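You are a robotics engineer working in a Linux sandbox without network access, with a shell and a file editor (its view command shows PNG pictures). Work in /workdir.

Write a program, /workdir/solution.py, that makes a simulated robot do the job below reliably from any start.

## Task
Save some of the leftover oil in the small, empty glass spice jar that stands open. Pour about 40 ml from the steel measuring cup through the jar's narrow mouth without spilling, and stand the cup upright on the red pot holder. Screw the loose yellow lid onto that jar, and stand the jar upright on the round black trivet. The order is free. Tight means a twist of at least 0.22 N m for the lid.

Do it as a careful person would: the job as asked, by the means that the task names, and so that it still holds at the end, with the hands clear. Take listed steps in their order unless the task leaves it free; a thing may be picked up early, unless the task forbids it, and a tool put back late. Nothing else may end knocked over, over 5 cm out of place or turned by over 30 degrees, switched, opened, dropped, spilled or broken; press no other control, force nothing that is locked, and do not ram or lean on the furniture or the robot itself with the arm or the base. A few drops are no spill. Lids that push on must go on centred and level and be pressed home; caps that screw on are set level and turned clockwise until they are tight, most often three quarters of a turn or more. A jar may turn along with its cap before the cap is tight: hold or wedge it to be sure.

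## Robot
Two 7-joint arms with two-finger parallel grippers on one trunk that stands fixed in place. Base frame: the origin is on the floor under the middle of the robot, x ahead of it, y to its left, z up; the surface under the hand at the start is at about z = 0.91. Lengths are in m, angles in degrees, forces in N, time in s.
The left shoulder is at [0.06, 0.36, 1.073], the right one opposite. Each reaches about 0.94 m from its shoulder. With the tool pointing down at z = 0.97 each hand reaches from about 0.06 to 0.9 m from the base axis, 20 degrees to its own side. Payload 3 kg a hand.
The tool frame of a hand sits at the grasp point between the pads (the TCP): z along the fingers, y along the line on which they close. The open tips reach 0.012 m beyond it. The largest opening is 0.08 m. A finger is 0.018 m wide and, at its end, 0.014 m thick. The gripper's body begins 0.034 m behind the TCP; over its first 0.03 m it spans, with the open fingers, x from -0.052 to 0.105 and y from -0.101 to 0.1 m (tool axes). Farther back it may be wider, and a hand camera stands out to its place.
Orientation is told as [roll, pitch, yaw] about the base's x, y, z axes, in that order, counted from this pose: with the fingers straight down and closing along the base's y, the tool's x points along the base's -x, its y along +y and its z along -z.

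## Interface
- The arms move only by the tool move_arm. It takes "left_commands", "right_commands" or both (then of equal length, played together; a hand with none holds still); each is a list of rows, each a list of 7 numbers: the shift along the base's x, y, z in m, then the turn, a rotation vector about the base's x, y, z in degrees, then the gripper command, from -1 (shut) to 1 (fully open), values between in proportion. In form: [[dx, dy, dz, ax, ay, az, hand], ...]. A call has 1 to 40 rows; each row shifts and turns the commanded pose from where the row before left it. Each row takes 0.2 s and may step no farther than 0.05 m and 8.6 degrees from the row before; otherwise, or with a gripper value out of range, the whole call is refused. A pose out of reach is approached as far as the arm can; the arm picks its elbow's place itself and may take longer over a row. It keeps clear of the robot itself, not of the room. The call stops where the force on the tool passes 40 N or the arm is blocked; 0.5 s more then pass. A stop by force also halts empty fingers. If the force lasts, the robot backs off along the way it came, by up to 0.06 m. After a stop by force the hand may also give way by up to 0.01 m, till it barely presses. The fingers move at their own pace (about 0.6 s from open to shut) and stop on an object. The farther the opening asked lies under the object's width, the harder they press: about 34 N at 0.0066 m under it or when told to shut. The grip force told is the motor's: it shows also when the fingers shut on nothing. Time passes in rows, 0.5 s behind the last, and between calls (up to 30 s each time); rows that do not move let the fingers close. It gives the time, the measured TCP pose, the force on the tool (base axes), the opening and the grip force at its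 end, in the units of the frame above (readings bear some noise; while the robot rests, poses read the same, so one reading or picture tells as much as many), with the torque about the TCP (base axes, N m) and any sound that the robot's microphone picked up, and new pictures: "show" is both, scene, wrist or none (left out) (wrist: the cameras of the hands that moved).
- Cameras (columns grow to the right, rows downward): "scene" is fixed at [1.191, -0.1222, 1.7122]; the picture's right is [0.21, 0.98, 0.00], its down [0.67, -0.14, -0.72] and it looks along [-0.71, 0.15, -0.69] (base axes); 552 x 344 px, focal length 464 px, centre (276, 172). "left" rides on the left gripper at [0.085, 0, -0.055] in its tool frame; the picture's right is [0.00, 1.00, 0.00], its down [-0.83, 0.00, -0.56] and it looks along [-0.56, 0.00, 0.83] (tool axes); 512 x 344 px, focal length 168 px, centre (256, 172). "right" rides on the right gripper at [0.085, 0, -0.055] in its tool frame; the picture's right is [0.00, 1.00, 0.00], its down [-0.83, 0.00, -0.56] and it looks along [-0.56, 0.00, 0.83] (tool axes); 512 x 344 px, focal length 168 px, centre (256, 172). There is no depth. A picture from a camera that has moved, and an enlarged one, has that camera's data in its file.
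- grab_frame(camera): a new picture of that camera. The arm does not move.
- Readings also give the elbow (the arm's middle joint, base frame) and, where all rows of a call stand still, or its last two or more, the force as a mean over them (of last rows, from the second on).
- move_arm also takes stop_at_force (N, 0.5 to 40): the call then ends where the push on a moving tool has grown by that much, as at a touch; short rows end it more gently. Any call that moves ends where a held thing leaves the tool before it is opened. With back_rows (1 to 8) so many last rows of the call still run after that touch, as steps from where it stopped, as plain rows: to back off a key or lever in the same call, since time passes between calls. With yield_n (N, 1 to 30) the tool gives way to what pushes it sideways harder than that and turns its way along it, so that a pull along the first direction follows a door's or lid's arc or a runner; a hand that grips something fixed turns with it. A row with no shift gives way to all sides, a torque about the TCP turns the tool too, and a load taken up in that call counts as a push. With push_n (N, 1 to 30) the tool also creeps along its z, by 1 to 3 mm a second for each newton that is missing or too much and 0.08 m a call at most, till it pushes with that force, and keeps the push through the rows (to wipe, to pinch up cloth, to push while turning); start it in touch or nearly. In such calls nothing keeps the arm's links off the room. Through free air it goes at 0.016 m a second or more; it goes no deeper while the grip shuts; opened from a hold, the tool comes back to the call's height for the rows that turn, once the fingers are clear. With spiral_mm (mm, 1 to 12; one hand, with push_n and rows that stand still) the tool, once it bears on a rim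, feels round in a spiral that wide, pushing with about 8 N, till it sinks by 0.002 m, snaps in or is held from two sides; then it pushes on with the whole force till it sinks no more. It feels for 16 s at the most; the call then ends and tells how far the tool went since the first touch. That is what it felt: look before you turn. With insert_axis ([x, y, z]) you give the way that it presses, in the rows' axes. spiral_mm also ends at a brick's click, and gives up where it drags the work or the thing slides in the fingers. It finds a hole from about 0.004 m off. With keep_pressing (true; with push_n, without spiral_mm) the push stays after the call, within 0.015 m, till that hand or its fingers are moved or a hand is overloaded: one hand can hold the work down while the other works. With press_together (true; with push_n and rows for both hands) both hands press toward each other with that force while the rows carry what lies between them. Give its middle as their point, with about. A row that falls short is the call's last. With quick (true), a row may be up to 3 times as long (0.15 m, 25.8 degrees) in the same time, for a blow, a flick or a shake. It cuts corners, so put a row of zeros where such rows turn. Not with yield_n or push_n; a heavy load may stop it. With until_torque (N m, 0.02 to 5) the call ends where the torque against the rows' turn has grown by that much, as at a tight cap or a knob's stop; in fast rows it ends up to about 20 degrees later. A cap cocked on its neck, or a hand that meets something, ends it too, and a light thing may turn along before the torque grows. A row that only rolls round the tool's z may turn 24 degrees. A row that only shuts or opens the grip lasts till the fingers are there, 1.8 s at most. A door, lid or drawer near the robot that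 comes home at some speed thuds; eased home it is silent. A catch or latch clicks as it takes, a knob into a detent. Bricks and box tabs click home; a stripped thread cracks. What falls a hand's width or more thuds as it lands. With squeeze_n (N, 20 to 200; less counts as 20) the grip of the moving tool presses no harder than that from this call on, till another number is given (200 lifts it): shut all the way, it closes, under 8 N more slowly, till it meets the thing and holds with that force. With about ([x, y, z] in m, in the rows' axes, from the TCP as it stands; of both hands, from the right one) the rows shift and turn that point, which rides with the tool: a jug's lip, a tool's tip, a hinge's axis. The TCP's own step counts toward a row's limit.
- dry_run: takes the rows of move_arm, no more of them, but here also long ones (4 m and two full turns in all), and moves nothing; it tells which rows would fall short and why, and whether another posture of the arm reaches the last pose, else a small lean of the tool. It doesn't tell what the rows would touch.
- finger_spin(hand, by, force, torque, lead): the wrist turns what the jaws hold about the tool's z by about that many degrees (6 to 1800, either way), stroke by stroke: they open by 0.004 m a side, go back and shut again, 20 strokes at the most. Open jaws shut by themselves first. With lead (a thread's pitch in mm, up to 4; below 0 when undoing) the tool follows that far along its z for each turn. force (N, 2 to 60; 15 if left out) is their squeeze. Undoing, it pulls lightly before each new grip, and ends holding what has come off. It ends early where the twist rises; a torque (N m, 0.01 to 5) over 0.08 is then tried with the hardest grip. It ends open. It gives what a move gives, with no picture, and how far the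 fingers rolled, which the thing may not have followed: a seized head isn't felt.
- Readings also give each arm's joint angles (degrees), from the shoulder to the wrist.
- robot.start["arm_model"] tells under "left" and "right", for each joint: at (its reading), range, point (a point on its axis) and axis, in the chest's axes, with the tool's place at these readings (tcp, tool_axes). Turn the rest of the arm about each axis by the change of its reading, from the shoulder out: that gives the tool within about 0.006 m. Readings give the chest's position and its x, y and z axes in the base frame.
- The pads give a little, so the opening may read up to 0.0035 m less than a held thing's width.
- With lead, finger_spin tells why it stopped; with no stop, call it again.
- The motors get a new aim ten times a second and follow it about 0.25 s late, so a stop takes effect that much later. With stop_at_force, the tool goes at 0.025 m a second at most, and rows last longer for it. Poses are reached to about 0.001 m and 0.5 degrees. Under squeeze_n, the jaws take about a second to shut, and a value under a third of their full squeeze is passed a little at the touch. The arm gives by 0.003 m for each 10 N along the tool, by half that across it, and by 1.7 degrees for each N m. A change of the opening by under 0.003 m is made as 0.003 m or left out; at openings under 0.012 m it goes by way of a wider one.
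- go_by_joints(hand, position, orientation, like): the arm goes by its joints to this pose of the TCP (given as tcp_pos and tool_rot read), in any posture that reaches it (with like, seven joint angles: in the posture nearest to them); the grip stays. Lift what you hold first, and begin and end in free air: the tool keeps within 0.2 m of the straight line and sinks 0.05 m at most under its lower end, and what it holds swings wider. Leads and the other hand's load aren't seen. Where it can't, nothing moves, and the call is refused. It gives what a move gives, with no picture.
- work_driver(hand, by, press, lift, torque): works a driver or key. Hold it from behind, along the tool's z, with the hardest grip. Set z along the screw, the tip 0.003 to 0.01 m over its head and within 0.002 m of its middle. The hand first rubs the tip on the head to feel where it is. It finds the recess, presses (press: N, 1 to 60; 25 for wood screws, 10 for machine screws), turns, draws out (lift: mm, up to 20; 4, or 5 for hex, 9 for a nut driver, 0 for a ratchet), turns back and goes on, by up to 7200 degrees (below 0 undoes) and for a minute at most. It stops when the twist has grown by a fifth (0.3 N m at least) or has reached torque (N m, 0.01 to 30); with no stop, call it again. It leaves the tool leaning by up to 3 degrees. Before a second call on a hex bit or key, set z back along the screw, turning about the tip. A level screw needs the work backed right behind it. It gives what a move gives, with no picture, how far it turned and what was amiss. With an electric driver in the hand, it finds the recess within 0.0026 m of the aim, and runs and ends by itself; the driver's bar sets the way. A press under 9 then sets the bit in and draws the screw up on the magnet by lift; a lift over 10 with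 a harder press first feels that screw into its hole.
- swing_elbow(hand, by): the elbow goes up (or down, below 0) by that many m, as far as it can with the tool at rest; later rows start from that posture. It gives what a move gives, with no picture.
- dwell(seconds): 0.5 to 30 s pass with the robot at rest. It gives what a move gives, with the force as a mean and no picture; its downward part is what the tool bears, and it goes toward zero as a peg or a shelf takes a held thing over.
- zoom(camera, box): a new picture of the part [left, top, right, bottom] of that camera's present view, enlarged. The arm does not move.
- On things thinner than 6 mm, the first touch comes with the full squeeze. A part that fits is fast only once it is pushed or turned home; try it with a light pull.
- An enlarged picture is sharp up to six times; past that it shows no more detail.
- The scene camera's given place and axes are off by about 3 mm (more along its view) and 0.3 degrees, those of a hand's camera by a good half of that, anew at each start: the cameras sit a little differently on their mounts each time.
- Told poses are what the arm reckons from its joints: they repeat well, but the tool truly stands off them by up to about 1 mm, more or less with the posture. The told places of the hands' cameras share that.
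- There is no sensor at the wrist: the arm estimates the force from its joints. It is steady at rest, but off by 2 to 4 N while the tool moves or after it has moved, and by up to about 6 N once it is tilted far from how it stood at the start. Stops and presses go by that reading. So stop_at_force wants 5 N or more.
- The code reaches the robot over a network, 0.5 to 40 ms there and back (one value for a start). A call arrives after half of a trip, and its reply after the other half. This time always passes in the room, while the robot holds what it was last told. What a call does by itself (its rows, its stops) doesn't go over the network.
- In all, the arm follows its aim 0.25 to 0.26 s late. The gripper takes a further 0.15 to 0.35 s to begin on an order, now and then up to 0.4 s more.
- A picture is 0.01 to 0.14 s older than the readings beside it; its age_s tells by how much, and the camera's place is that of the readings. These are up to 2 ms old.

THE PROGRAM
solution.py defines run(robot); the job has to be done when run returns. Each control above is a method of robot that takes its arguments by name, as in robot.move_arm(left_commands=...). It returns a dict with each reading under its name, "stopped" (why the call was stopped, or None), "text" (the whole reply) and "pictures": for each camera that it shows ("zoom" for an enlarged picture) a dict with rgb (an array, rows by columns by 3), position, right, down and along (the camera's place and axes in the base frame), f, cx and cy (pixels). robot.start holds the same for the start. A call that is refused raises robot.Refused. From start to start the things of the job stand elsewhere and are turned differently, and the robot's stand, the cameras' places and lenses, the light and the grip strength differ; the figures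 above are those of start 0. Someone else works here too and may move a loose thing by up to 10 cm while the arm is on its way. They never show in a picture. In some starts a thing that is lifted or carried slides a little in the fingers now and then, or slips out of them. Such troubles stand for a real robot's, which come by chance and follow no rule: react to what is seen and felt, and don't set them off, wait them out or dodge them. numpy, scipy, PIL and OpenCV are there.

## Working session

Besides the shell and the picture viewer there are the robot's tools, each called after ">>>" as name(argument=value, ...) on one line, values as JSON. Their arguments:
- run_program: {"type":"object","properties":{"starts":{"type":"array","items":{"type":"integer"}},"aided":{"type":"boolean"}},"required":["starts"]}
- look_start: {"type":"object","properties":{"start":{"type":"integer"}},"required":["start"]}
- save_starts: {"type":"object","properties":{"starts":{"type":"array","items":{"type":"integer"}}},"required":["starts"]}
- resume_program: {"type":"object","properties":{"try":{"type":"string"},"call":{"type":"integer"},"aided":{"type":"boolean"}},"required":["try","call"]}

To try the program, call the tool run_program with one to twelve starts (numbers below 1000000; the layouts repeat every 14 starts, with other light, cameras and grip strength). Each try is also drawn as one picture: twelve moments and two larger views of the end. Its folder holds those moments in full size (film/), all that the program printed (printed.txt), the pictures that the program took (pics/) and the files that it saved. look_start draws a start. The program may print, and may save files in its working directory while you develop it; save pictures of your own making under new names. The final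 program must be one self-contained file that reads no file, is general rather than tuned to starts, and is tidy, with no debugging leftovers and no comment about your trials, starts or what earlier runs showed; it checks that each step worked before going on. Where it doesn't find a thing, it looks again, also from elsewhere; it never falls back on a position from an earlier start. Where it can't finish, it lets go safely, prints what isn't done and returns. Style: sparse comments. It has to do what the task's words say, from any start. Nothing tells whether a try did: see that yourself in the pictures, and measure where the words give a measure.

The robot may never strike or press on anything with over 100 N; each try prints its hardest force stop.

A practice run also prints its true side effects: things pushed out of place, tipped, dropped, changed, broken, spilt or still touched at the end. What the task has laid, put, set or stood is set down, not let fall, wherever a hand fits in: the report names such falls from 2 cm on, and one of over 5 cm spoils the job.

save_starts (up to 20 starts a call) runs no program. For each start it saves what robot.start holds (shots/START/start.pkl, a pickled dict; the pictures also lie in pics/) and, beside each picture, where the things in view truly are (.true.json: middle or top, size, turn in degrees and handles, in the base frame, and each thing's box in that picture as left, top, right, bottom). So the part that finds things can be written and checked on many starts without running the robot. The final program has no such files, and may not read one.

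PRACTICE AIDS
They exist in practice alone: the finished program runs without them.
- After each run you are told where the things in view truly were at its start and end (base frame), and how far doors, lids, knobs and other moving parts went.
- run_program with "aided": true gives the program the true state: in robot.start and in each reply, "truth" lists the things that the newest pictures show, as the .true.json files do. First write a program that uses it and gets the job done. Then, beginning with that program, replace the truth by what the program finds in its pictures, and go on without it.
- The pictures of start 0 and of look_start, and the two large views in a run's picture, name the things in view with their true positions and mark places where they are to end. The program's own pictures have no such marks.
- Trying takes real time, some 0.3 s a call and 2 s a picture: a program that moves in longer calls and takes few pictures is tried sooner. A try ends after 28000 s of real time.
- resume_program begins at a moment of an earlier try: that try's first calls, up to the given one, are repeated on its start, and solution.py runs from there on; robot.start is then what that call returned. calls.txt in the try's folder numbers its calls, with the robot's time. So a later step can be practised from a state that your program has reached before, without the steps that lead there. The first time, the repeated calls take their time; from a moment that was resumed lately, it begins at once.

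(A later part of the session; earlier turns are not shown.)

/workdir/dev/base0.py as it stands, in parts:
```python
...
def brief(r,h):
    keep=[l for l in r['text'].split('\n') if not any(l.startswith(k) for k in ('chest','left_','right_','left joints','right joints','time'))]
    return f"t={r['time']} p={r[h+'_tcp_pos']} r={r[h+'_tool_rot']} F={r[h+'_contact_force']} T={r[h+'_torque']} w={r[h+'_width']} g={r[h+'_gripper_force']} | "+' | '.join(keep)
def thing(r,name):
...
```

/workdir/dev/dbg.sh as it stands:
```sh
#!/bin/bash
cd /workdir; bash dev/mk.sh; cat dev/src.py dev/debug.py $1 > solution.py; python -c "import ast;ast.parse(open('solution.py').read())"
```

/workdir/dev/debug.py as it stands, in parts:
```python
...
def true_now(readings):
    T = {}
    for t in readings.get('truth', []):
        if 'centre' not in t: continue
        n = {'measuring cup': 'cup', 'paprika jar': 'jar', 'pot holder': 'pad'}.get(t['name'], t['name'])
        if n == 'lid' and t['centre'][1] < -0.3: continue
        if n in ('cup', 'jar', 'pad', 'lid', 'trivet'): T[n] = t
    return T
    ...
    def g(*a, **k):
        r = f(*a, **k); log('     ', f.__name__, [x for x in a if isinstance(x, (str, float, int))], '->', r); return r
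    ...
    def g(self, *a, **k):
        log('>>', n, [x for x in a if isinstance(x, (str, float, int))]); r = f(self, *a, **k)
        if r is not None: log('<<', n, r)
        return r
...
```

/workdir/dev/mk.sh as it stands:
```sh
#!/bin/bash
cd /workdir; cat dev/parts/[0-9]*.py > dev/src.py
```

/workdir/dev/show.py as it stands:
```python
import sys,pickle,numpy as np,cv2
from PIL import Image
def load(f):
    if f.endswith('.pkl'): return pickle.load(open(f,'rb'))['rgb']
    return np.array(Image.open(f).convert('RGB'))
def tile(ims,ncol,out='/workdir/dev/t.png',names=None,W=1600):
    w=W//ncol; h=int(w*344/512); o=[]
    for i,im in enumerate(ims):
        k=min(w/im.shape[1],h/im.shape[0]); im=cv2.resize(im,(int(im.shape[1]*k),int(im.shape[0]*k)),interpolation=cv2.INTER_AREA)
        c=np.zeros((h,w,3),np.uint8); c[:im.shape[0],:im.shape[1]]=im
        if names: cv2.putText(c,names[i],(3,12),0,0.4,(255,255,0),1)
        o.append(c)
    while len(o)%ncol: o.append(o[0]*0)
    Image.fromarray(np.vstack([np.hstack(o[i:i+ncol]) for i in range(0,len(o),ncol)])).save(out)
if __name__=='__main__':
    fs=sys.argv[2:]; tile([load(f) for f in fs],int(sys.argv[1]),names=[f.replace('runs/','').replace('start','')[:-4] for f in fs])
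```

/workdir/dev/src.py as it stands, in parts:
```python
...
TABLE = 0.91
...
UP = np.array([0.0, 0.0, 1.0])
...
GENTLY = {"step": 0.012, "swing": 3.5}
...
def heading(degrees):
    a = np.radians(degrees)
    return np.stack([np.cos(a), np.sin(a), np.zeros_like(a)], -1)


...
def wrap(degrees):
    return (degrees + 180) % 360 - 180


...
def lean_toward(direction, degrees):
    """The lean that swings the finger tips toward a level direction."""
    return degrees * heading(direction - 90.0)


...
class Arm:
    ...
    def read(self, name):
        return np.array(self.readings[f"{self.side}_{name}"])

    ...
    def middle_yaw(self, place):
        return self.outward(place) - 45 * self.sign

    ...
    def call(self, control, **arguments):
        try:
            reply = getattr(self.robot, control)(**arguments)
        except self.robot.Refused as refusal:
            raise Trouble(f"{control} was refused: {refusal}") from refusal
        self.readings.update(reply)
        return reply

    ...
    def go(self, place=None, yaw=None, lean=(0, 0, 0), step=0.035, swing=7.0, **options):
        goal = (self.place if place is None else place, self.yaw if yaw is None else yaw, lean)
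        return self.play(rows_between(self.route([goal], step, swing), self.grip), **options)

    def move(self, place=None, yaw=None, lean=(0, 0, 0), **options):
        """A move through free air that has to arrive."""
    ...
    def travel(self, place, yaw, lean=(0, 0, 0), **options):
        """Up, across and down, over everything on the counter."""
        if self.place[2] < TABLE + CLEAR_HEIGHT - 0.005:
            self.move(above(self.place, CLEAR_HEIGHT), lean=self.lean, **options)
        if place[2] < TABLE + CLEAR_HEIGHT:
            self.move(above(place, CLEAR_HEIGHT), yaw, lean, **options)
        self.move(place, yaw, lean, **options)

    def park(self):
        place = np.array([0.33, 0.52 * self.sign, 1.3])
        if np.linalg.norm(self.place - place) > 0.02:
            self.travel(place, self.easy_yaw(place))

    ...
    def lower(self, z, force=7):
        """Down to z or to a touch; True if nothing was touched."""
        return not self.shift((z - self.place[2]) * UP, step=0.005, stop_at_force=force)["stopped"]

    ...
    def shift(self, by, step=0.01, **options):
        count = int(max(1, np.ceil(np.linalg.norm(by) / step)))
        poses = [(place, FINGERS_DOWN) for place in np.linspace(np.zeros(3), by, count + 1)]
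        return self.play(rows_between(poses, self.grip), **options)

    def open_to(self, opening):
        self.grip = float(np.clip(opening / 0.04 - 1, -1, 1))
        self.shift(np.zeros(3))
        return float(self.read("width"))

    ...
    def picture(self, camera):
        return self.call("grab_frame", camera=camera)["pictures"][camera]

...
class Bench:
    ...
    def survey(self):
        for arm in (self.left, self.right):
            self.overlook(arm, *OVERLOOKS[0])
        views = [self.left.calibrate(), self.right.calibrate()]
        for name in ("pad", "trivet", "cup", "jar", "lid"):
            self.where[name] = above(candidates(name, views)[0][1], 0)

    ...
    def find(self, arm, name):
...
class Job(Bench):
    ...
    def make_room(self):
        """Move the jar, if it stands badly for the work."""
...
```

```bash
cd /workdir; cut -c1-230 runs/015_start0/log.txt | head -150
```

```text
      candidates ['pad'] -> [(0.9494980275630951, array([ 0.48, -0.28])), (0.558512806892395, array([ 0.4525, -0.2375])), (0.5457637906074524, array([ 0.435 , -0.3025]))]
      candidates ['trivet'] -> [(0.9090728046993415, array([0.7125, 0.275 ])), (0.24946146092584565, array([ 0.785, -0.48 ])), (0.17526318577664163, array([ 0.72, -0.48]))]
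      candidates ['cup'] -> [(0.9488096293206871, array([0.46 , 0.035])), (0.512070954597252, array([0.345, 0.245])), (0.48603334958540007, array([0.3025, 0.1425]))]
      candidates ['jar'] -> [(0.9952266671384373, array([0.6875, 0.045 ])), (0.670280547539393, array([ 0.9175, -0.22  ])), (0.5321247270703315, array([0.3075, 0.185 ]))]
      candidates ['lid'] -> [(0.9416459500789642, array([0.5175, 0.1175])), (0.3964347392320633, array([0.4625, 0.0325])), (0.23338286578655243, array([ 0.8625, -0.39  ]))]
>> find ['jar']
[001] t=12 look left inspect at [0.6037 0.0545 1.1102] yaw -187 {'cup': [0.466, -0.008, 0.936, -79.0, 0], 'jar': [0.683, 0.045, 0.96, 35.0, 0], 'lid': [0.52, 0.12, 0.919, 90.0, 0]}
<< find [0.6826 0.0447 0.91  ]
>> find ['cup']
[002] t=20 look right inspect at [0.4591 0.0341 1.1509] yaw 0 {'cup': [0.466, -0.008, 0.936, -79.0, 0], 'jar': [0.683, 0.045, 0.96, 35.0, 0], 'lid': [0.52, 0.12, 0.919, 90.0, 0]}
<< find [0.4585 0.0337 0.91  ]
>> make_room []
>> take_cup []
       . right open_to [0.05] {} at [0.4595 0.0349 1.1498] yaw 0.0 w 0.0500 F [-1.   0.3  0.4] Tz 0.04 0.15 t=22
[003] t=25 look right take_cup at [ 0.4716 -0.0304  1.0799] yaw -79 {'cup': [0.466, -0.008, 0.936, -79.0, 0], 'jar': [0.683, 0.045, 0.96, 35.0, 0], 'lid': [0.52, 0.12, 0.919, 90.0, 0]}
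      fit_cup [0.03] -> (0.9585558573404948, array([0.4588, 0.0337, 0.91  ]))
       . right lower [0.995] {} at [ 0.4704 -0.0292  0.9952] yaw -79.0 w 0.0500 F [ 0.2  1.2 -0.5] Tz 0.0 0.14 t=30
[004] t=30 look right take_cup at [ 0.4704 -0.0292  0.9952] yaw -79 {'cup': [0.466, -0.008, 0.936, -79.0, 0], 'jar': [0.683, 0.045, 0.96, 35.0, 0], 'lid': [0.52, 0.12, 0.919, 90.0, 0]}
      fit_cup [0.03] -> (0.8615409342447916, array([0.458 , 0.0332, 0.91  ]))
       . right lower [0.959] {} at [ 0.4709 -0.0313  0.9594] yaw -79.0 w 0.0500 F [ 0.8 -0.6 -0.4] Tz 0.02 0.18 t=33
[005] t=33 look right take_cup at [ 0.4709 -0.0313  0.9594] yaw -79 {'cup': [0.466, -0.008, 0.936, -79.0, 0], 'jar': [0.683, 0.045, 0.96, 35.0, 0], 'lid': [0.52, 0.12, 0.919, 90.0, 0]}
      fit_cup [0.01] -> (0.9433386921882629, array([0.4578, 0.0345, 0.91  ]))
       . right open_to [0.0] {} at [ 0.4709 -0.0313  0.9594] yaw -79.0 w 0.0171 F [ 0.8 -0.5 -0.2] Tz 0.06 0.18 t=35
[006] t=37 look right see_held_cup at [ 0.4702 -0.0314  1.0793] yaw -79 {'cup': [0.465, -0.008, 1.056, -79.0, 0], 'jar': [0.683, 0.045, 0.96, 35.0, 0], 'lid': [0.52, 0.12, 0.919, 90.0, 0]}
      fit_held_cup [] -> (np.float64(0.9121802480597245), array([ 0.0668, -0.0002, -0.0009]), 0.9444470103561907)
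>> pour []
[007] t=56 look right see_held_cup at [ 0.6497 -0.0272  1.073 ] yaw 213 {'cup': [0.67, -0.014, 1.049, -147.0, 0], 'jar': [0.683, 0.045, 0.96, 35.0, 0], 'lid': [0.52, 0.12, 0.919, 90.0, 0]}
      fit_held_cup [] -> (np.float64(0.9088416006050858), array([ 0.0668, -0.0002, -0.0007]), 1.2317225219361014)
>> tip [11, 1.5]
[008] t=60 look right see_held_cup at [ 0.6495 -0.0261  1.0802] yaw 213 {'cup': [0.672, -0.016, 1.058, -147.0, 11], 'jar': [0.683, 0.045, 0.96, 35.0, 0], 'lid': [0.52, 0.12, 0.919, 90.0, 0]}
      fit_held_cup [] -> (np.float64(0.9141690123314951), array([ 0.0668, -0.0001, -0.0008]), 1.221600335374827)
      fit_cup_oil [] -> (0.10343185224031148, np.float64(58.70022223794774))
>> tip [18, 1.5]
[009] t=62 look right see_held_cup at [ 0.6494 -0.0254  1.0687] yaw 214 {'cup': [0.673, -0.018, 1.047, -146.0, 18], 'jar': [0.683, 0.045, 0.96, 35.0, 0], 'lid': [0.52, 0.12, 0.919, 90.0, 0]}
      fit_held_cup [] -> (np.float64(0.9431459527266653), array([ 0.0669, -0.0002, -0.0007]), 1.2260222809982355)
      fit_cup_oil [] -> (0.21620768857446862, np.float64(0.07958294835059716))
>> tip [25, 1.5]
[010] t=64 look right see_held_cup at [ 0.6478 -0.0253  1.0595] yaw 213 {'cup': [0.674, -0.02, 1.039, -147.0, 25], 'jar': [0.683, 0.045, 0.96, 35.0, 0], 'lid': [0.52, 0.12, 0.919, 90.0, 0]}
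      fit_held_cup [] -> (np.float64(0.9479313900596217), array([ 0.067 , -0.0001, -0.0008]), 1.2040152158558461)
      fit_cup_oil [] -> (0.3763481990711109, np.float64(50.360160375679655))
      fit_jar [] -> (0.24443887409410978, array([0.6835, 0.0477, 0.91  ]))
TROUBLE the jar is not under the cup
>> let_go []
>> put_cup_down []
>> see_pad_from_afar []
      candidates ['pad'] -> [(0.6611219823360442, array([ 0.4875, -0.2875])), (0.3889669299125671, array([ 0.445, -0.315])), (0.38895691633224483, array([ 0.46 , -0.245]))]
<< see_pad_from_afar True
[011] t=82 look right see_held_cup at [ 0.4972 -0.2151  0.9905] yaw 75 {'cup': [0.491, -0.238, 0.967, 75.0, 1], 'jar': [0.683, 0.045, 0.96, 35.0, 0], 'lid': [0.52, 0.12, 0.919, 90.0, 0]}
      fit_held_cup [] -> (np.float64(0.9083649878408394), array([ 0.0668,  0.    , -0.0006]), 1.3565174053592008)
       . right open_to [0.08] {} at [ 0.4977 -0.2157  0.9701] yaw 74.8 w 0.0798 F [ 0.1 -0.4  0.1] Tz 0.04 0.24 t=86
       . right open_to [0.08] {} at [ 0.4974 -0.215   1.0205] yaw 74.8 w 0.0798 F [-0.4 -1.1 -1.5] Tz 0.1 0.0 t=88
       . left open_to [0.08] {} at [0.3293 0.52   1.3004] yaw -129.3 w 0.0801 F [ 0.9 -2.5 -2.7] Tz 0.07 0.15 t=94
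>> find ['jar']
[012] t=98 look left inspect at [0.5983 0.0548 1.1096] yaw -187 {'cup': [0.491, -0.24, 0.947, 75.0, 1], 'jar': [0.683, 0.045, 0.96, 35.0, 0], 'lid': [0.52, 0.12, 0.919, 90.0, 0]}
<< find [0.6829 0.0435 0.91  ]
>> find ['cup']
[013] t=105 look right inspect at [ 0.4795 -0.2818  1.1625] yaw 75 {'cup': [0.491, -0.24, 0.947, 75.0, 1], 'jar': [0.683, 0.045, 0.96, 35.0, 0]}
<< find [ 0.4795 -0.2808  0.922 ]
>> make_room []
>> take_cup []
       . right open_to [0.05] {} at [ 0.4794 -0.2808  1.1628] yaw 75.0 w 0.0497 F [ 0.8 -0.1 -2. ] Tz 0.02 0.12 t=108
[014] t=113 look right take_cup at [ 0.4916 -0.3437  1.0799] yaw -79 {'cup': [0.491, -0.24, 0.947, 75.0, 1], 'jar': [0.683, 0.045, 0.96, 35.0, 0]}
      fit_cup [0.03] -> (0.9817491319444445, array([ 0.4798, -0.2803,  0.922 ]))
       . right lower [1.007] {} at [ 0.4926 -0.3446  1.0068] yaw -79.0 w 0.0497 F [-0.2 -0.1  0.2] Tz 0.04 0.16 t=117
[015] t=117 look right take_cup at [ 0.4926 -0.3446  1.0068] yaw -79 {'cup': [0.491, -0.24, 0.947, 75.0, 1], 'jar': [0.683, 0.045, 0.96, 35.0, 0]}
      fit_cup [0.03] -> (0.9396342447359268, array([ 0.48  , -0.2803,  0.922 ]))
       . right lower [0.971] {} at [ 0.493  -0.3439  0.9712] yaw -78.4 w 0.0497 F [ 0.5 -0.1 -1.8] Tz 0.03 0.12 t=120
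[016] t=120 look right take_cup at [ 0.493  -0.3439  0.9712] yaw -78 {'cup': [0.491, -0.24, 0.947, 75.0, 1], 'jar': [0.683, 0.045, 0.96, 35.0, 0]}
      fit_cup [0.01] -> (0.8252093575217507, array([ 0.4805, -0.2808,  0.922 ]))
       . right open_to [0.0] {} at [ 0.493  -0.344   0.9712] yaw -78.4 w 0.0000 F [ 0.4  0.  -1.9] Tz -0.01 0.12 t=121
TROUBLE the cup's handle was not gripped
>> let_go []
       . right open_to [0.08] {} at [ 0.493  -0.344   0.9712] yaw -78.4 w 0.0798 F [ 0.5  0.  -1.9] Tz 0.0 0.12 t=123
       . left open_to [0.08] {} at [0.3296 0.5204 1.2999] yaw -129.9 w 0.0801 F [ 1.3  0.3 -1.7] Tz 0.01 -0.06 t=128
>> find ['jar']
[017] t=132 look left inspect at [0.599  0.0535 1.1108] yaw -187 {'cup': [0.491, -0.24, 0.947, 75.0, 1], 'jar': [0.683, 0.045, 0.96, 35.0, 0], 'lid': [0.52, 0.12, 0.919, 90.0, 0]}
<< find [0.6829 0.044  0.91  ]
>> find ['cup']
[018] t=140 look right inspect at [ 0.4796 -0.281   1.1625] yaw -59 {'cup': [0.491, -0.24, 0.947, 75.0, 1], 'jar': [0.683, 0.045, 0.96, 35.0, 0]}
<< find [ 0.4798 -0.2803  0.922 ]
>> make_room []
>> take_cup []
       . right open_to [0.05] {} at [ 0.4796 -0.281   1.1625] yaw -59.3 w 0.0497 F [0.1 0.  1.7] Tz 0.08 -0.03 t=141
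[019] t=143 look right take_cup at [ 0.4933 -0.3428  1.0795] yaw -78 {'cup': [0.491, -0.24, 0.947, 75.0, 1], 'jar': [0.683, 0.045, 0.96, 35.0, 0]}
      fit_cup [0.03] -> (0.9823225233289931, array([ 0.48 , -0.28 ,  0.922]))
       . right lower [1.007] {} at [ 0.4932 -0.344   1.0072] yaw -78.6 w 0.0497 F [1.4 1.  0.8] Tz 0.04 0.32 t=147
[020] t=147 look right take_cup at [ 0.4932 -0.344   1.0072] yaw -79 {'cup': [0.491, -0.24, 0.947, 75.0, 1], 'jar': [0.683, 0.045, 0.96, 35.0, 0]}
      fit_cup [0.03] -> (0.9367844045978703, array([ 0.48  , -0.2803,  0.922 ]))
TROUBLE the cup has moved
>> let_go []
       . right open_to [0.08] {} at [ 0.4928 -0.344   1.0073] yaw -78.6 w 0.0798 F [1.8 0.4 1.4] Tz 0.06 0.22 t=149
       . left open_to [0.08] {} at [0.3297 0.5199 1.2988] yaw -129.4 w 0.0801 F [ 0.3 -1.8 -2.6] Tz 0.16 0.09 t=154
>> find ['jar']
[021] t=158 look left inspect at [0.599  0.0544 1.1107] yaw -187 {'cup': [0.491, -0.24, 0.947, 75.0, 1], 'jar': [0.683, 0.045, 0.96, 35.0, 0], 'lid': [0.52, 0.12, 0.919, 90.0, 0]}
<< find [0.6836 0.0445 0.91  ]
>> find ['cup']
[022] t=165 look right inspect at [ 0.4805 -0.2808  1.1622] yaw -59 {'cup': [0.491, -0.24, 0.947, 75.0, 1], 'jar': [0.683, 0.045, 0.96, 35.0, 0]}
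<< find [ 0.48   -0.2803  0.922 ]
>> make_room []
>> take_cup []
       . right open_to [0.05] {} at [ 0.4804 -0.2807  1.1623] yaw -59.3 w 0.0497 F [ 1.  -0.4 -0.5] Tz 0.09 0.12 t=166
[023] t=167 look right take_cup at [ 0.5163 -0.3346  1.0804] yaw -56 {'cup': [0.491, -0.24, 0.947, 75.0, 1], 'jar': [0.683, 0.045, 0.96, 35.0, 0]}
      fit_cup [0.03] -> (0.9524159749348958, array([ 0.4805, -0.2803,  0.922 ]))
       . right lower [1.007] {} at [ 0.5172 -0.3338  1.0071] yaw -56.1 w 0.0497 F [0.6 1.7 1.3] Tz 0.08 0.23 t=172
[024] t=172 look right take_cup at [ 0.5172 -0.3338  1.0071] yaw -56 {'cup': [0.491, -0.24, 0.947, 75.0, 1], 'jar': [0.683, 0.045, 0.96, 35.0, 0]}
      fit_cup [0.03] -> (0.9356686317757384, array([ 0.4798, -0.28  ,  0.922 ]))
       . right lower [0.971] {} at [ 0.515  -0.3348  0.9714] yaw -56.6 w 0.0497 F [-0.5 -0.1  0.1] Tz 0.07 0.2 t=175
[025] t=175 look right take_cup at [ 0.515  -0.3348  0.9714] yaw -57 {'cup': [0.491, -0.24, 0.947, 75.0, 1], 'jar': [0.683, 0.045, 0.96, 35.0, 0]}
      fit_cup [0.01] -> (0.904087977622872, array([ 0.4805, -0.281 ,  0.922 ]))
       . right open_to [0.0] {} at [ 0.5151 -0.3349  0.9714] yaw -56.6 w 0.0000 F [ 0.  -0.7  0.4] Tz 0.02 0.08 t=176
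TROUBLE the cup's handle was not gripped
>> let_go []
       . right open_to [0.08] {} at [ 0.5151 -0.3349  0.9714] yaw -56.6 w 0.0794 F [ 0.1 -0.7  0.4] Tz 0.02 0.08 t=178
       . left open_to [0.08] {} at [0.3299 0.5197 1.2998] yaw -129.2 w 0.0801 F [ 0.7 -0.5 -2. ] Tz 0.0 0.09 t=183
>> find ['jar']
[026] t=187 look left inspect at [0.5991 0.0549 1.1102] yaw -187 {'cup': [0.491, -0.24, 0.947, 75.0, 1], 'jar': [0.683, 0.045, 0.96, 35.0, 0], 'lid': [0.52, 0.12, 0.919, 90.0, 0]}
<< find [0.6835 0.0444 0.91  ]
>> find ['cup']
[027] t=194 look right inspect at [ 0.479  -0.2796  1.162 ] yaw -57 {'cup': [0.491, -0.24, 0.947, 75.0, 1], 'jar': [0.683, 0.045, 0.96, 35.0, 0]}
<< find [ 0.4805 -0.2805  0.922 ]
>> make_room []
>> take_cup []
       . right open_to [0.05] {} at [ 0.4792 -0.2793  1.1623] yaw -56.6 w 0.0493 F [3.  1.4 1.2] Tz -0.01 0.13 t=195
[028] t=199 look right take_cup at [ 0.4986 -0.2185  1.0801] yaw 75 {'cup': [0.491, -0.24, 0.947, 75.0, 1], 'jar': [0.683, 0.045, 0.96, 35.0, 0], 'lid': [0.52, 0.12, 0.919, 90.0, 0]}
      fit_cup [0.03] -> (0.9932276407877604, array([ 0.48 , -0.281,  0.922]))
       . right lower [1.007] {} at [ 0.4975 -0.2179  1.0071] yaw 74.4 w 0.0493 F [0.1 0.1 1. ] Tz 0.1 0.37 t=204
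[029] t=204 look right take_cup at [ 0.4975 -0.2179  1.0071] yaw 74 {'cup': [0.491, -0.24, 0.947, 75.0, 1], 'jar': [0.683, 0.045, 0.96, 35.0, 0], 'lid': [0.52, 0.12, 0.919, 90.0, 0]}
      fit_cup [0.03] -> (0.8814965883890787, array([ 0.48 , -0.281,  0.922]))
       . right lower [0.971] {} at [ 0.4972 -0.2188  0.9703] yaw 74.4 w 0.0493 F [1.1 0.5 1. ] Tz 0.09 0.17 t=207
[030] t=207 look right take_cup at [ 0.4972 -0.2188  0.9703] yaw 74 {'cup': [0.491, -0.24, 0.947, 75.0, 1], 'jar': [0.683, 0.045, 0.96, 35.0, 0], 'lid': [0.52, 0.12, 0.919, 90.0, 0]}
      fit_cup [0.01] -> (0.9373842297178326, array([ 0.4798, -0.281 ,  0.922 ]))
       . right open_to [0.0] {} at [ 0.4972 -0.2188  0.9704] yaw 74.4 w 0.0171 F [1.2 0.4 1.1] Tz 0.12 0.19 t=208
[031] t=210 look right see_held_cup at [ 0.4969 -0.219   1.0798] yaw 74 {'cup': [0.491, -0.24, 1.056, 74.0, 1], 'jar': [0.683, 0.045, 0.96, 35.0, 0], 'lid': [0.52, 0.12, 0.919, 90.0, 0]}
      fit_held_cup [] -> (np.float64(0.9392754970452725), array([ 0.0656, -0.    , -0.0002]), 3.270342015269554)
>> pour []
[032] t=220 look right see_held_cup at [ 0.6503 -0.0268  1.0711] yaw 213 {'cup': [0.668, -0.015, 1.047, -147.0, 1], 'jar': [0.683, 0.045, 0.96, 35.0, 0], 'lid': [0.52, 0.12, 0.919, 90.0, 0]}
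      fit_held_cup [] -> (np.float64(0.8931615829467774), array([ 0.0642, -0.0001,  0.0002]), 2.0050666474063648)
>> tip [11, 1.5]
[033] t=223 look right see_held_cup at [ 0.6532 -0.0251  1.0802] yaw 213 {'cup': [0.674, -0.016, 1.057, -147.0, 10], 'jar': [0.683, 0.045, 0.96, 35.0, 0], 'lid': [0.52, 0.12, 0.919, 90.0, 0]}
      fit_held_cup [] -> (np.float64(0.9042637663067512), array([ 0.0648, -0.0002,  0.0007]), 2.1139790014172326)
      fit_cup_oil [] -> (0.10135683469605028, np.float64(61.126674786937514))
>> tip [18, 1.5]
[034] t=225 look right see_held_cup at [ 0.6505 -0.0258  1.0688] yaw 213 {'cup': [0.673, -0.019, 1.047, -147.0, 17], 'jar': [0.683, 0.045, 0.96, 35.0, 0], 'lid': [0.52, 0.12, 0.919, 90.0, 0]}
      fit_held_cup [] -> (np.float64(0.9540059536318236), array([ 0.065 , -0.0001,  0.0007]), 2.5553920457386647)
      fit_cup_oil [] -> (0.20014978907047173, np.float64(0.0949679844615541))
>> tip [25, 1.5]
[035] t=228 look right see_held_cup at [ 0.6515 -0.0244  1.0595] yaw 213 {'cup': [0.676, -0.02, 1.039, -147.0, 24], 'jar': [0.683, 0.045, 0.96, 35.0, 0], 'lid': [0.52, 0.12, 0.919, 90.0, 0]}
      fit_held_cup [] -> (np.float64(0.9529221933099288), array([ 0.065 , -0.0001,  0.0009]), 2.637006528686544)
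      fit_cup_oil [] -> (0.41291043565079977, np.float64(49.53716174409984))
      fit_jar [] -> (0.9253395482113487, array([0.683 , 0.0453, 0.91  ]))
```

```bash
cd /workdir; cut -c1-230 runs/015_start3/log.txt | tail -28; python dev/show.py 3 $(ls runs/015_start3/*_r_*.pkl | tail -3) $(ls runs/015_start0/*_r_see*.pkl | head -6)
```

```text
>> take_cup []
       . right open_to [0.05] {} at [ 0.3306 -0.5196  1.3003] yaw 0.0 w 0.0499 F [-0.1 -1.  -0.2] Tz 0.18 0.03 t=58
[007] t=63 look right take_cup at [0.3837 0.0158 1.0792] yaw 163 {'cup': [0.406, 0.008, 0.936, 162.0, 0], 'jar': [0.57, 0.06, 0.96, 135.0, 0], 'lid': [0.47, 0.12, 0.919, 90.0, 0]}
      fit_cup [0.03] -> (0.9402674357096354, array([ 0.4465, -0.0063,  0.91  ]))
       . right lower [0.995] {} at [0.3847 0.0131 0.9952] yaw 162.4 w 0.0499 F [ 1.7 -1.4  0.7] Tz 0.35 0.11 t=68
[008] t=68 look right take_cup at [0.3847 0.0131 0.9952] yaw 162 {'cup': [0.406, 0.008, 0.936, 162.0, 0], 'jar': [0.57, 0.06, 0.96, 135.0, 0], 'lid': [0.47, 0.12, 0.919, 90.0, 0]}
      fit_cup [0.03] -> (0.9049022250705295, array([ 0.4453, -0.005 ,  0.91  ]))
       . right lower [0.959] {} at [0.3832 0.0146 0.9592] yaw 162.4 w 0.0499 F [-0.4 -0.9  0.3] Tz 0.32 0.01 t=71
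[009] t=71 look right take_cup at [0.3832 0.0146 0.9592] yaw 162 {'cup': [0.406, 0.008, 0.936, 162.0, 0], 'jar': [0.57, 0.06, 0.96, 135.0, 0], 'lid': [0.47, 0.12, 0.919, 90.0, 0]}
      fit_cup [0.01] -> (0.9560872759137835, array([ 0.4465, -0.0053,  0.91  ]))
       . right open_to [0.0] {} at [0.3832 0.0145 0.959 ] yaw 162.4 w 0.0175 F [-0.4 -1.1  0.3] Tz 0.33 0.0 t=72
[010] t=75 look right see_held_cup at [0.3829 0.0143 1.0804] yaw 162 {'cup': [0.403, 0.008, 1.054, 162.0, 5], 'jar': [0.57, 0.06, 0.96, 135.0, 0], 'lid': [0.47, 0.12, 0.919, 90.0, 0]}
      fit_held_cup [] -> (np.float64(0.8105965099115481), array([0.0654, 0.0004, 0.0048]), 6.113722495823722)
>> pour []
[011] t=86 look right see_held_cup at [0.6289 0.1127 1.072 ] yaw 9 {'cup': [0.61, 0.11, 1.044, 10.0, 9], 'jar': [0.57, 0.06, 0.96, 135.0, 0], 'lid': [0.47, 0.12, 0.919, 90.0, 0]}
      fit_held_cup [] -> (np.float64(0.7492855554339529), array([ 0.0657, -0.0007,  0.0094]), 9.819679088949341)
>> tip [11, 1.5]
[012] t=89 look right see_held_cup at [0.6292 0.1133 1.0813] yaw 11 {'cup': [0.609, 0.116, 1.053, 8.0, 14], 'jar': [0.57, 0.06, 0.96, 135.0, 0], 'lid': [0.47, 0.12, 0.919, 90.0, 0]}
      fit_held_cup [] -> (np.float64(0.5301134394503187), array([0.0622, 0.0007, 0.021 ]), 19.121939532330014)
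TROUBLE the cup does not sit well in the hand
>> let_go []
>> put_cup_down []
>> see_pad_from_afar []
      candidates ['pad'] -> [(0.6270685911178588, array([ 0.505, -0.225])), (0.3913332223892212, array([ 0.55  , -0.2025])), (0.3882390677928924, array([ 0.5475, -0.2525]))]
<< see_pad_from_afar True
[013] t=101 look right see_held_cup at [ 0.4935 -0.1577  0.9918] yaw 75 {'cup': [0.489, -0.176, 0.962, 75.0, 10], 'jar': [0.57, 0.06, 0.96, 135.0, 0], 'lid': [0.47, 0.12, 0.919, 90.0, 0]}
      fit_held_cup [] -> (np.float64(0.36537953080802127), array([ 0.0603, -0.0004,  0.0188]), 18.65796100367489)
TROUBLE the cup does not sit well in the hand
```

View /workdir/dev/t.png

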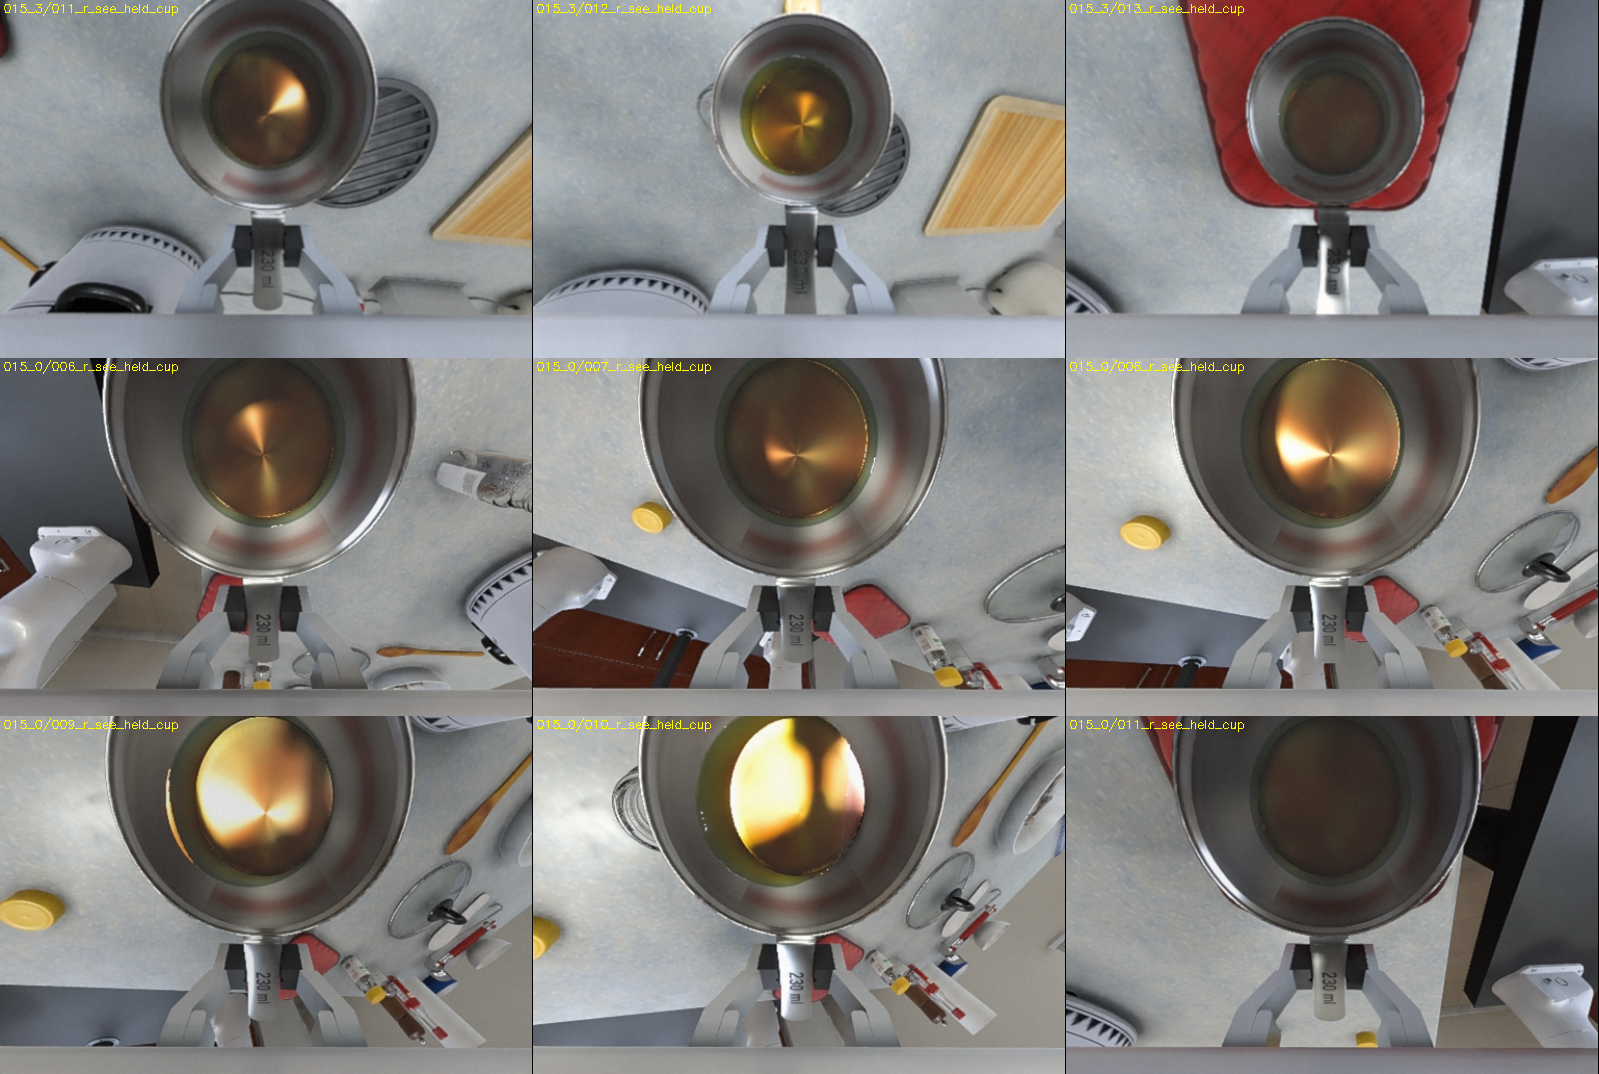

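```bash
cd /workdir; cut -c1-200 runs/015_start0/log.txt | sed -n '150,330p' | sed -E "s/\{'cup[^}]*\}//; s/np.float64//g" | grep -v "^>> tip" | head -120
```

```text
      fit_jar [] -> (0.9253395482113487, array([0.683 , 0.0453, 0.91  ]))
[036] t=230 look right see_held_cup at [ 0.6483 -0.0208  1.0561] yaw 213 
      fit_held_cup [] -> ((0.9339772477934632), array([ 0.065 , -0.0002,  0.0009]), 2.693026625753179)
      fit_cup_oil [] -> (0.35991118550300594, (50.52362119019809))
      fit_jar [] -> (0.9358759793368253, array([0.6832, 0.0452, 0.91  ]))
[037] t=233 look right see_held_cup at [ 0.6475 -0.0196  1.0551] yaw 214 
      fit_held_cup [] -> ((0.9092783867558346), array([ 0.0653, -0.0001,  0.001 ]), 3.0151286612032737)
      fit_cup_oil [] -> (0.4553239520003156, (47.800518068481566))
      fit_jar [] -> (0.9098978215997869, array([0.683 , 0.0453, 0.91  ]))
[038] t=235 look right see_held_cup at [ 0.6457 -0.0167  1.055 ] yaw 215 
      fit_held_cup [] -> ((0.9353546526447032), array([ 0.0649, -0.0001,  0.001 ]), 2.558469112248125)
      fit_cup_oil [] -> (0.5684420073904642, (51.88150354957291))
      fit_jar [] -> (0.9246639383250269, array([0.6831, 0.0444, 0.91  ]))
[039] t=243 look right see_held_cup at [ 0.6458 -0.0169  1.0557] yaw 214 
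      fit_held_cup [] -> ((0.9100548126412638), array([ 0.065 , -0.0001,  0.0011]), 2.7338971012240108)
      fit_cup_oil [] -> (0.5257375807989211, (50.40604431912131))
      fit_jar [] -> (0.9291661580403646, array([0.683 , 0.0448, 0.91  ]))
[040] t=252 look right see_held_cup at [ 0.6443 -0.0152  1.0559] yaw 214 
      fit_held_cup [] -> ((0.8928100777871953), array([ 0.0648, -0.0001,  0.0011]), 2.545477297061464)
      fit_cup_oil [] -> (0.5805383315453162, (47.68533972989966))
      fit_jar [] -> (0.9067623485218395, array([0.6828, 0.045 , 0.91  ]))
[041] t=260 look right see_held_cup at [ 0.6437 -0.0136  1.0552] yaw 214 
      fit_held_cup [] -> ((0.8912573280574391), array([ 0.0646, -0.0001,  0.0011]), 2.2245674548026027)
      fit_cup_oil [] -> (0.5533302926933114, (42.46500599334101))
      fit_jar [] -> (0.8985790384226832, array([0.6832, 0.045 , 0.91  ]))
[042] t=268 look right see_held_cup at [ 0.6428 -0.0121  1.0561] yaw 214 
      fit_held_cup [] -> ((0.9192023127333923), array([ 0.0649, -0.0001,  0.0014]), 2.8910039991960494)
      fit_cup_oil [] -> (0.5527456453250601, (37.00881960193745))
      fit_jar [] -> (0.8167941020085261, array([0.6832, 0.0442, 0.91  ]))
[043] t=276 look right see_held_cup at [ 0.6428 -0.0124  1.0561] yaw 215 
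      fit_held_cup [] -> ((0.9320475260416666), array([ 0.0651, -0.0001,  0.0015]), 3.157242843077044)
      fit_cup_oil [] -> (0.5717328598247955, (33.26750375017709))
      fit_jar [] -> (0.7600651955117985, array([0.6832, 0.0449, 0.91  ]))
[044] t=284 look right see_held_cup at [ 0.6422 -0.0117  1.0552] yaw 215 
      fit_held_cup [] -> ((0.9289460182189941), array([ 0.0646, -0.0001,  0.0015]), 2.402412724845883)
      fit_cup_oil [] -> (0.5292731467554952, (27.900172168277226))
      fit_jar [] -> (0.7680050532023112, array([0.6832, 0.0454, 0.91  ]))
[045] t=292 look right see_held_cup at [ 0.6415 -0.0086  1.0568] yaw 214 
      fit_held_cup [] -> ((0.9254472840507075), array([ 0.0647, -0.0001,  0.0017]), 2.890185691908364)
      fit_cup_oil [] -> (0.5258002925563503, (23.96489463751888))
      fit_jar [] -> (0.7997921214384192, array([0.6832, 0.0451, 0.91  ]))
[046] t=300 look right see_held_cup at [ 0.6406 -0.0076  1.0566] yaw 215 
      fit_held_cup [] -> ((0.9266989845899666), array([ 0.065 , -0.    ,  0.0018]), 3.287844685973697)
      fit_cup_oil [] -> (0.5335026521110301, (21.695466887796215))
      fit_jar [] -> (0.8038797183912627, array([0.6834, 0.0451, 0.91  ]))
[047] t=309 look right see_held_cup at [ 0.6396 -0.0066  1.0556] yaw 216 
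      fit_held_cup [] -> ((0.912292000632616), array([0.065 , 0.    , 0.0019]), 3.5558192355483897)
      fit_cup_oil [] -> (0.4825725916128958, (17.711195300075715))
      fit_jar [] -> (0.8434214782714844, array([0.6833, 0.0458, 0.91  ]))
[048] t=317 look right see_held_cup at [ 0.6391 -0.0061  1.0562] yaw 215 
      fit_held_cup [] -> ((0.9104730378156938), array([0.065 , 0.0001, 0.0018]), 3.413971857417267)
      fit_cup_oil [] -> (0.5313532304379248, (14.842163465041105))
      fit_jar [] -> (0.8686539893056832, array([0.6833, 0.0456, 0.91  ]))
[049] t=325 look right see_held_cup at [ 0.6381 -0.0045  1.0559] yaw 215 
      fit_held_cup [] -> ((0.9003013754790684), array([0.0649, 0.0001, 0.0018]), 3.4169557684893825)
      fit_cup_oil [] -> (0.5053532762088995, (12.056203815461874))
      fit_jar [] -> (0.8216099458582261, array([0.683 , 0.0453, 0.91  ]))
>> put_cup_down []
>> see_pad_from_afar []
      candidates ['pad'] -> [(0.6610912322998046, array([ 0.4875, -0.285 ])), (0.3989471316337585, array([ 0.445 , -0.3125])), (0.39818347096443174, array([ 0.51, -0.33]))]
<< see_pad_from_afar True
[050] t=357 look right see_held_cup at [ 0.4967 -0.217   0.991 ] yaw 75 
      fit_held_cup [] -> ((0.9210195481402319), array([0.065 , 0.0001, 0.0023]), 4.413855753762013)
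       . right open_to [0.08] {} at [ 0.4972 -0.2177  0.9694] yaw 74.6 w 0.0801 F [ 0.2 -1.5  0.1] Tz -0.06 0.25 t=360
IN_JAR by cup 39.50000000000014
>> gauge_jar []
>> find ['jar']
[051] t=370 look left inspect at [0.5988 0.0563 1.11  ] yaw -187 
<< find [0.6826 0.0444 0.91  ]
       . left lower [1.01] {} at [0.5984 0.0554 1.0098] yaw -186.6 w 0.0801 F [ 0.5 -2.5 -1.5] Tz 0.1 0.07 t=376
[052] t=376 look left gauge_jar at [0.5984 0.0554 1.0098] yaw -187 
      fit_jar_oil [] -> (0.8130726284450955, (38.67928875099753))
>> stand_cup []
>> find ['pad']
[053] t=385 look right inspect at [ 0.4795 -0.281   1.1699] yaw 75 
      candidates ['pad'] -> [(0.4974919021129608, array([ 0.48 , -0.285])), (0.2419783353805542, array([ 0.5025, -0.33  ])), (0.23204932808876036, array([ 0.4375, -0.3125]))]
<< find [ 0.48  -0.285  0.91 ]
>> find ['cup']
[054] t=387 look right inspect at [ 0.4809 -0.2795  1.1623] yaw 75 
<< find [ 0.479  -0.2815  0.922 ]
>> find ['lid']
[055] t=394 look left inspect at [0.4629 0.0527 1.1102] yaw -129 
<< find [0.5204 0.1195 0.91  ]
>> make_room []
>> take_lid ['lid']
[056] t=397 look left take_lid at [0.5206 0.121  1.0238] yaw -127 
      fit_lid [] -> (0.8661195314847506, array([0.5202, 0.1203, 0.91  ]))
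       . left lower [0.9595] {} at [0.5204 0.12   0.9605] yaw -127.4 w 0.0801 F [ 0.2 -0.7 -1.2] Tz 0.09 0.04 t=401
[057] t=401 look left take_lid at [0.5204 0.12   0.9605] yaw -127 
      fit_lid [] -> (0.9115731568463081, array([0.5195, 0.1198, 0.91  ]))
       . left lower [0.9245] {} at [0.5197 0.1203 0.924 ] yaw -127.4 w 0.0801 F [ 0.9 -1.3 -1.6] Tz 0.07 0.05 t=404
       . left open_to [0.0] {} at [0.5197 0.1204 0.924 ] yaw -127.4 w 0.0385 F [ 0.9 -1.3 -1.7] Tz 0.09 0.05 t=406
>> start_lid []
>> find ['jar']
[058] t=409 look left inspect at [0.5986 0.0537 1.1096] yaw -186 
<< find [0.6827 0.0441 0.91  ]
>> see_held_lid []
[059] t=418 look left see_held_lid at [0.6826 0.0444 1.0547] yaw 73 
      fit_lid [0.01] -> (0.7287124395370483, array([0.6829, 0.0456, 1.0397]))
<< see_held_lid [ 0.0003  0.0012 -0.015 ]
   !! left move_arm stopped in row 4 (left hand): the force on the tool changed by as much as was asked; the commanded pose now lies on the row's line, as far along as the tool got [] [0.6829 0.0431 1
       . left lower [1.008] {'force': 5} at [0.6829 0.0431 1.0239] yaw 73.3 w 0.0385 F [ 0.3 -1.1 -3.3] Tz 0.05 0.11 t=421
       . left roll [0.0, 1.0] {'push_n': 8, 'spiral_mm': 4} at [0.6828 0.0433 1.0237] yaw 72.6 w 0.0385 F [-0.3 -0.5  5.7] Tz 0.11 0.21 t=438
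TROUBLE the lid does not go over the jar's neck
>> let_go []
>> put_lid_back []
   !! left move_arm stopped in row 6 (left hand): the force on the tool changed by as much as was asked; the commanded pose now lies on the row's line, as far along as the tool got [] [0.519  0.1203 0
       . left lower [0.9195] {'force': 5} at [0.519  0.1203 0.924 ] yaw 42.2 w 0.0385 F [ 0.  -0.8  0.1] Tz 0.1 0.17 t=448
       . right open_to [0.08] {} at [ 0.3297 -0.52    1.2996] yaw 74.6 w 0.0801 F [-0.6 -0.7  0.9] Tz 0.1 0.16 t=449
       . left open_to [0.08] {} at [0.519  0.1203 0.924 ] yaw 42.2 w 0.0801 F [-0.1 -0.9 -0.2] Tz 0.08 0.17 t=450
>> find ['lid']
[060] t=460 look left inspect at [0.5827 0.1768 1.11  ] yaw 42 
<< find [0.5188 0.1209 0.91  ]
>> make_room []
>> take_lid ['lid']
[061] t=462 look left take_lid at [0.5188 0.1218 1.0251] yaw 48 
      fit_lid [] -> (0.9075908475709193, array([0.5187, 0.1201, 0.91  ]))
       . left lower [0.9595] {} at [0.5189 0.1193 0.9595] yaw 47.5 w 0.0801 F [ 0.2 -0.2 -0.9] Tz -0.02 0.15 t=466
[062] t=466 look left take_lid at [0.5189 0.1193 0.9595] yaw 48 
      fit_lid [] -> (0.8942654927571615, array([0.5191, 0.1204, 0.91  ]))
```

```bash
cd /workdir; cat > dev/p_grip.py <<'EOF'

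def run(robot):
    j=Job(robot); j.survey(); j.find(j.left,'jar'); j.find(j.right,'cup'); j.make_room(); j.left.park(); a=j.right
    def T():
        a.picture('right'); t=true_now(a.readings)['cup']; return t
    for dist,dz,dyaw in ((0.065,0,0),(0.052,0,0),(0.057,0,0),(0.052,0.006,0),(0.052,-0.003,0),(0.065,0.006,0),(0.065,0,0)):
        a.open_to(0.05)
        t=T(); h=t['yaw']; c=np.array([*t['centre'][:2],TABLE])-0.0425*heading(h)
        m=a.middle_yaw(c); yaw=m+wrap(h-m); g=c+dist*heading(h)+(0.049+dz)*UP
        a.travel(g+0.03*UP,yaw+dyaw); a.lower(g[2]); a.open_to(0)
        out=[float(a.read('width')),float(a.read('gripper_force'))]
        a.move(g+0.07*UP,**GENTLY); out.append(T()['tilt'])
        a.call('dwell',seconds=10); out.append(T()['tilt'])
        for s in (-60,0):
            a.move(g+0.07*UP,yaw+s,**GENTLY); out.append(T()['tilt'])
        for s in (15,0):
            a.move(g+0.07*UP,yaw,lean_toward(yaw+90,s),swing=1.5)
        out.append(T()['tilt'])
        print(dist,dz,dyaw,out)
        a.go(g,yaw,step=0.004); a.open_to(0.05); a.shift(0.05*UP)
EOF
bash dev/dbg.sh dev/p_grip.py
```

```text
(no output)
```

>>> run_program(starts=[3,8], aided=true)

```text
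start 3: the program ran to its end; ended at 340 s after 174 calls; force stops 0; side effects: none; picture: runs/016_start3/film.png
truly, at the start (base frame, m): measuring cup middle [0.406, 0.008, 0.936], turned 162.0 degrees; paprika jar middle [0.386, 0.151, 0.96], turned 133.0 degrees; pot holder middle [0.484, -0.213, 0.916], turned -17.0 degrees; trivet top [0.629, 0.232, 0.928], turned -59.0 degrees; trivet middle [0.629, 0.232, 0.919], turned -59.0 degrees; lid middle [0.49, -0.43, 1.004], turned 90.0 degrees; stoneware crock middle [0.95, -0.1, 1.043], turned -19.0 degrees
truly, at the end (base frame, m): measuring cup middle [0.403, 0.012, 0.936], turned 162.0 degrees; paprika jar middle [0.57, 0.059, 0.96], turned 134.0 degrees; pot holder middle [0.484, -0.213, 0.916], turned -17.0 degrees; trivet top [0.629, 0.232, 0.928], turned -59.0 degrees; lid middle [0.47, 0.12, 0.919], turned 90.0 degrees; trivet middle [0.629, 0.232, 0.919], turned -59.0 degrees
truly, parts that move: heat dial turns from 0 (shut) to 180 (open) degrees: 0 at the start, 0 to 0 on the way, 0 at the end
0.065 0 0 [0.0174, 20.4, 10, 11, 11, 11, 21]
0.052 0 0 [0.0169, 20.0, 0, 0, 0, 0, 0]
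0.057 0 0 [0.0169, 19.8, 0, 1, 1, 1, 2]
0.052 0.006 0 [0.0169, 20.1, 0, 0, 0, 0, 0]
0.052 -0.003 0 [0.0169, 20.4, 0, 0, 0, 1, 0]
0.065 0.006 0 [0.0174, 19.7, 9, 10, 11, 11, 20]
0.065 0 0 [0.0173, 20.0, 3, 3, 3, 4, 4]

start 8: the program ran to its end; ended at 297 s after 156 calls; force stops 0; side effects: none; picture: runs/016_start8/film.png
truly, at the start (base frame, m): measuring cup middle [0.487, -0.132, 0.936], turned 3.0 degrees; paprika jar middle [0.564, 0.04, 0.96], turned -96.0 degrees; pot holder middle [0.58, -0.29, 0.916], turned 90.0 degrees; trivet top [0.623, 0.274, 0.928], turned 152.0 degrees; lid middle [0.54, -0.43, 1.004], turned 90.0 degrees; oregano jar middle [0.54, -0.43, 0.96], turned 90.0 degrees; lid middle [0.52, 0.12, 0.919], turned 90.0 degrees; trivet middle [0.623, 0.274, 0.919], turned 152.0 degrees
truly, at the end (base frame, m): measuring cup middle [0.487, -0.133, 0.936], turned 3.0 degrees; paprika jar middle [0.564, 0.04, 0.96], turned -96.0 degrees; pot holder middle [0.58, -0.29, 0.916], turned 90.0 degrees; trivet top [0.623, 0.274, 0.928], turned 152.0 degrees; lid middle [0.52, 0.12, 0.919], turned 90.0 degrees; oregano jar middle [0.54, -0.43, 0.96], turned 90.0 degrees; trivet middle [0.623, 0.274, 0.919], turned 152.0 degrees
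truly, parts that move: heat dial turns from 0 (shut) to 180 (open) degrees: 0 at the start, 0 to 0 on the way, 0 at the end
0.065 0 0 [0.0174, 21.7, 1, 3, 3, 3, 4]
0.052 0 0 [0.017, 21.7, 1, 1, 0, 1, 0]
0.057 0 0 [0.017, 21.8, 0, 0, 1, 0, 0]
0.052 0.006 0 [0.017, 22.0, 0, 0, 1, 0, 0]
0.052 -0.003 0 [0.017, 21.6, 0, 0, 0, 1, 1]
0.065 0.006 0 [0.0174, 22.1, 4, 4, 3, 4, 4]
0.065 0 0 [0.0173, 21.2, 1, 2, 2, 2, 3]
```

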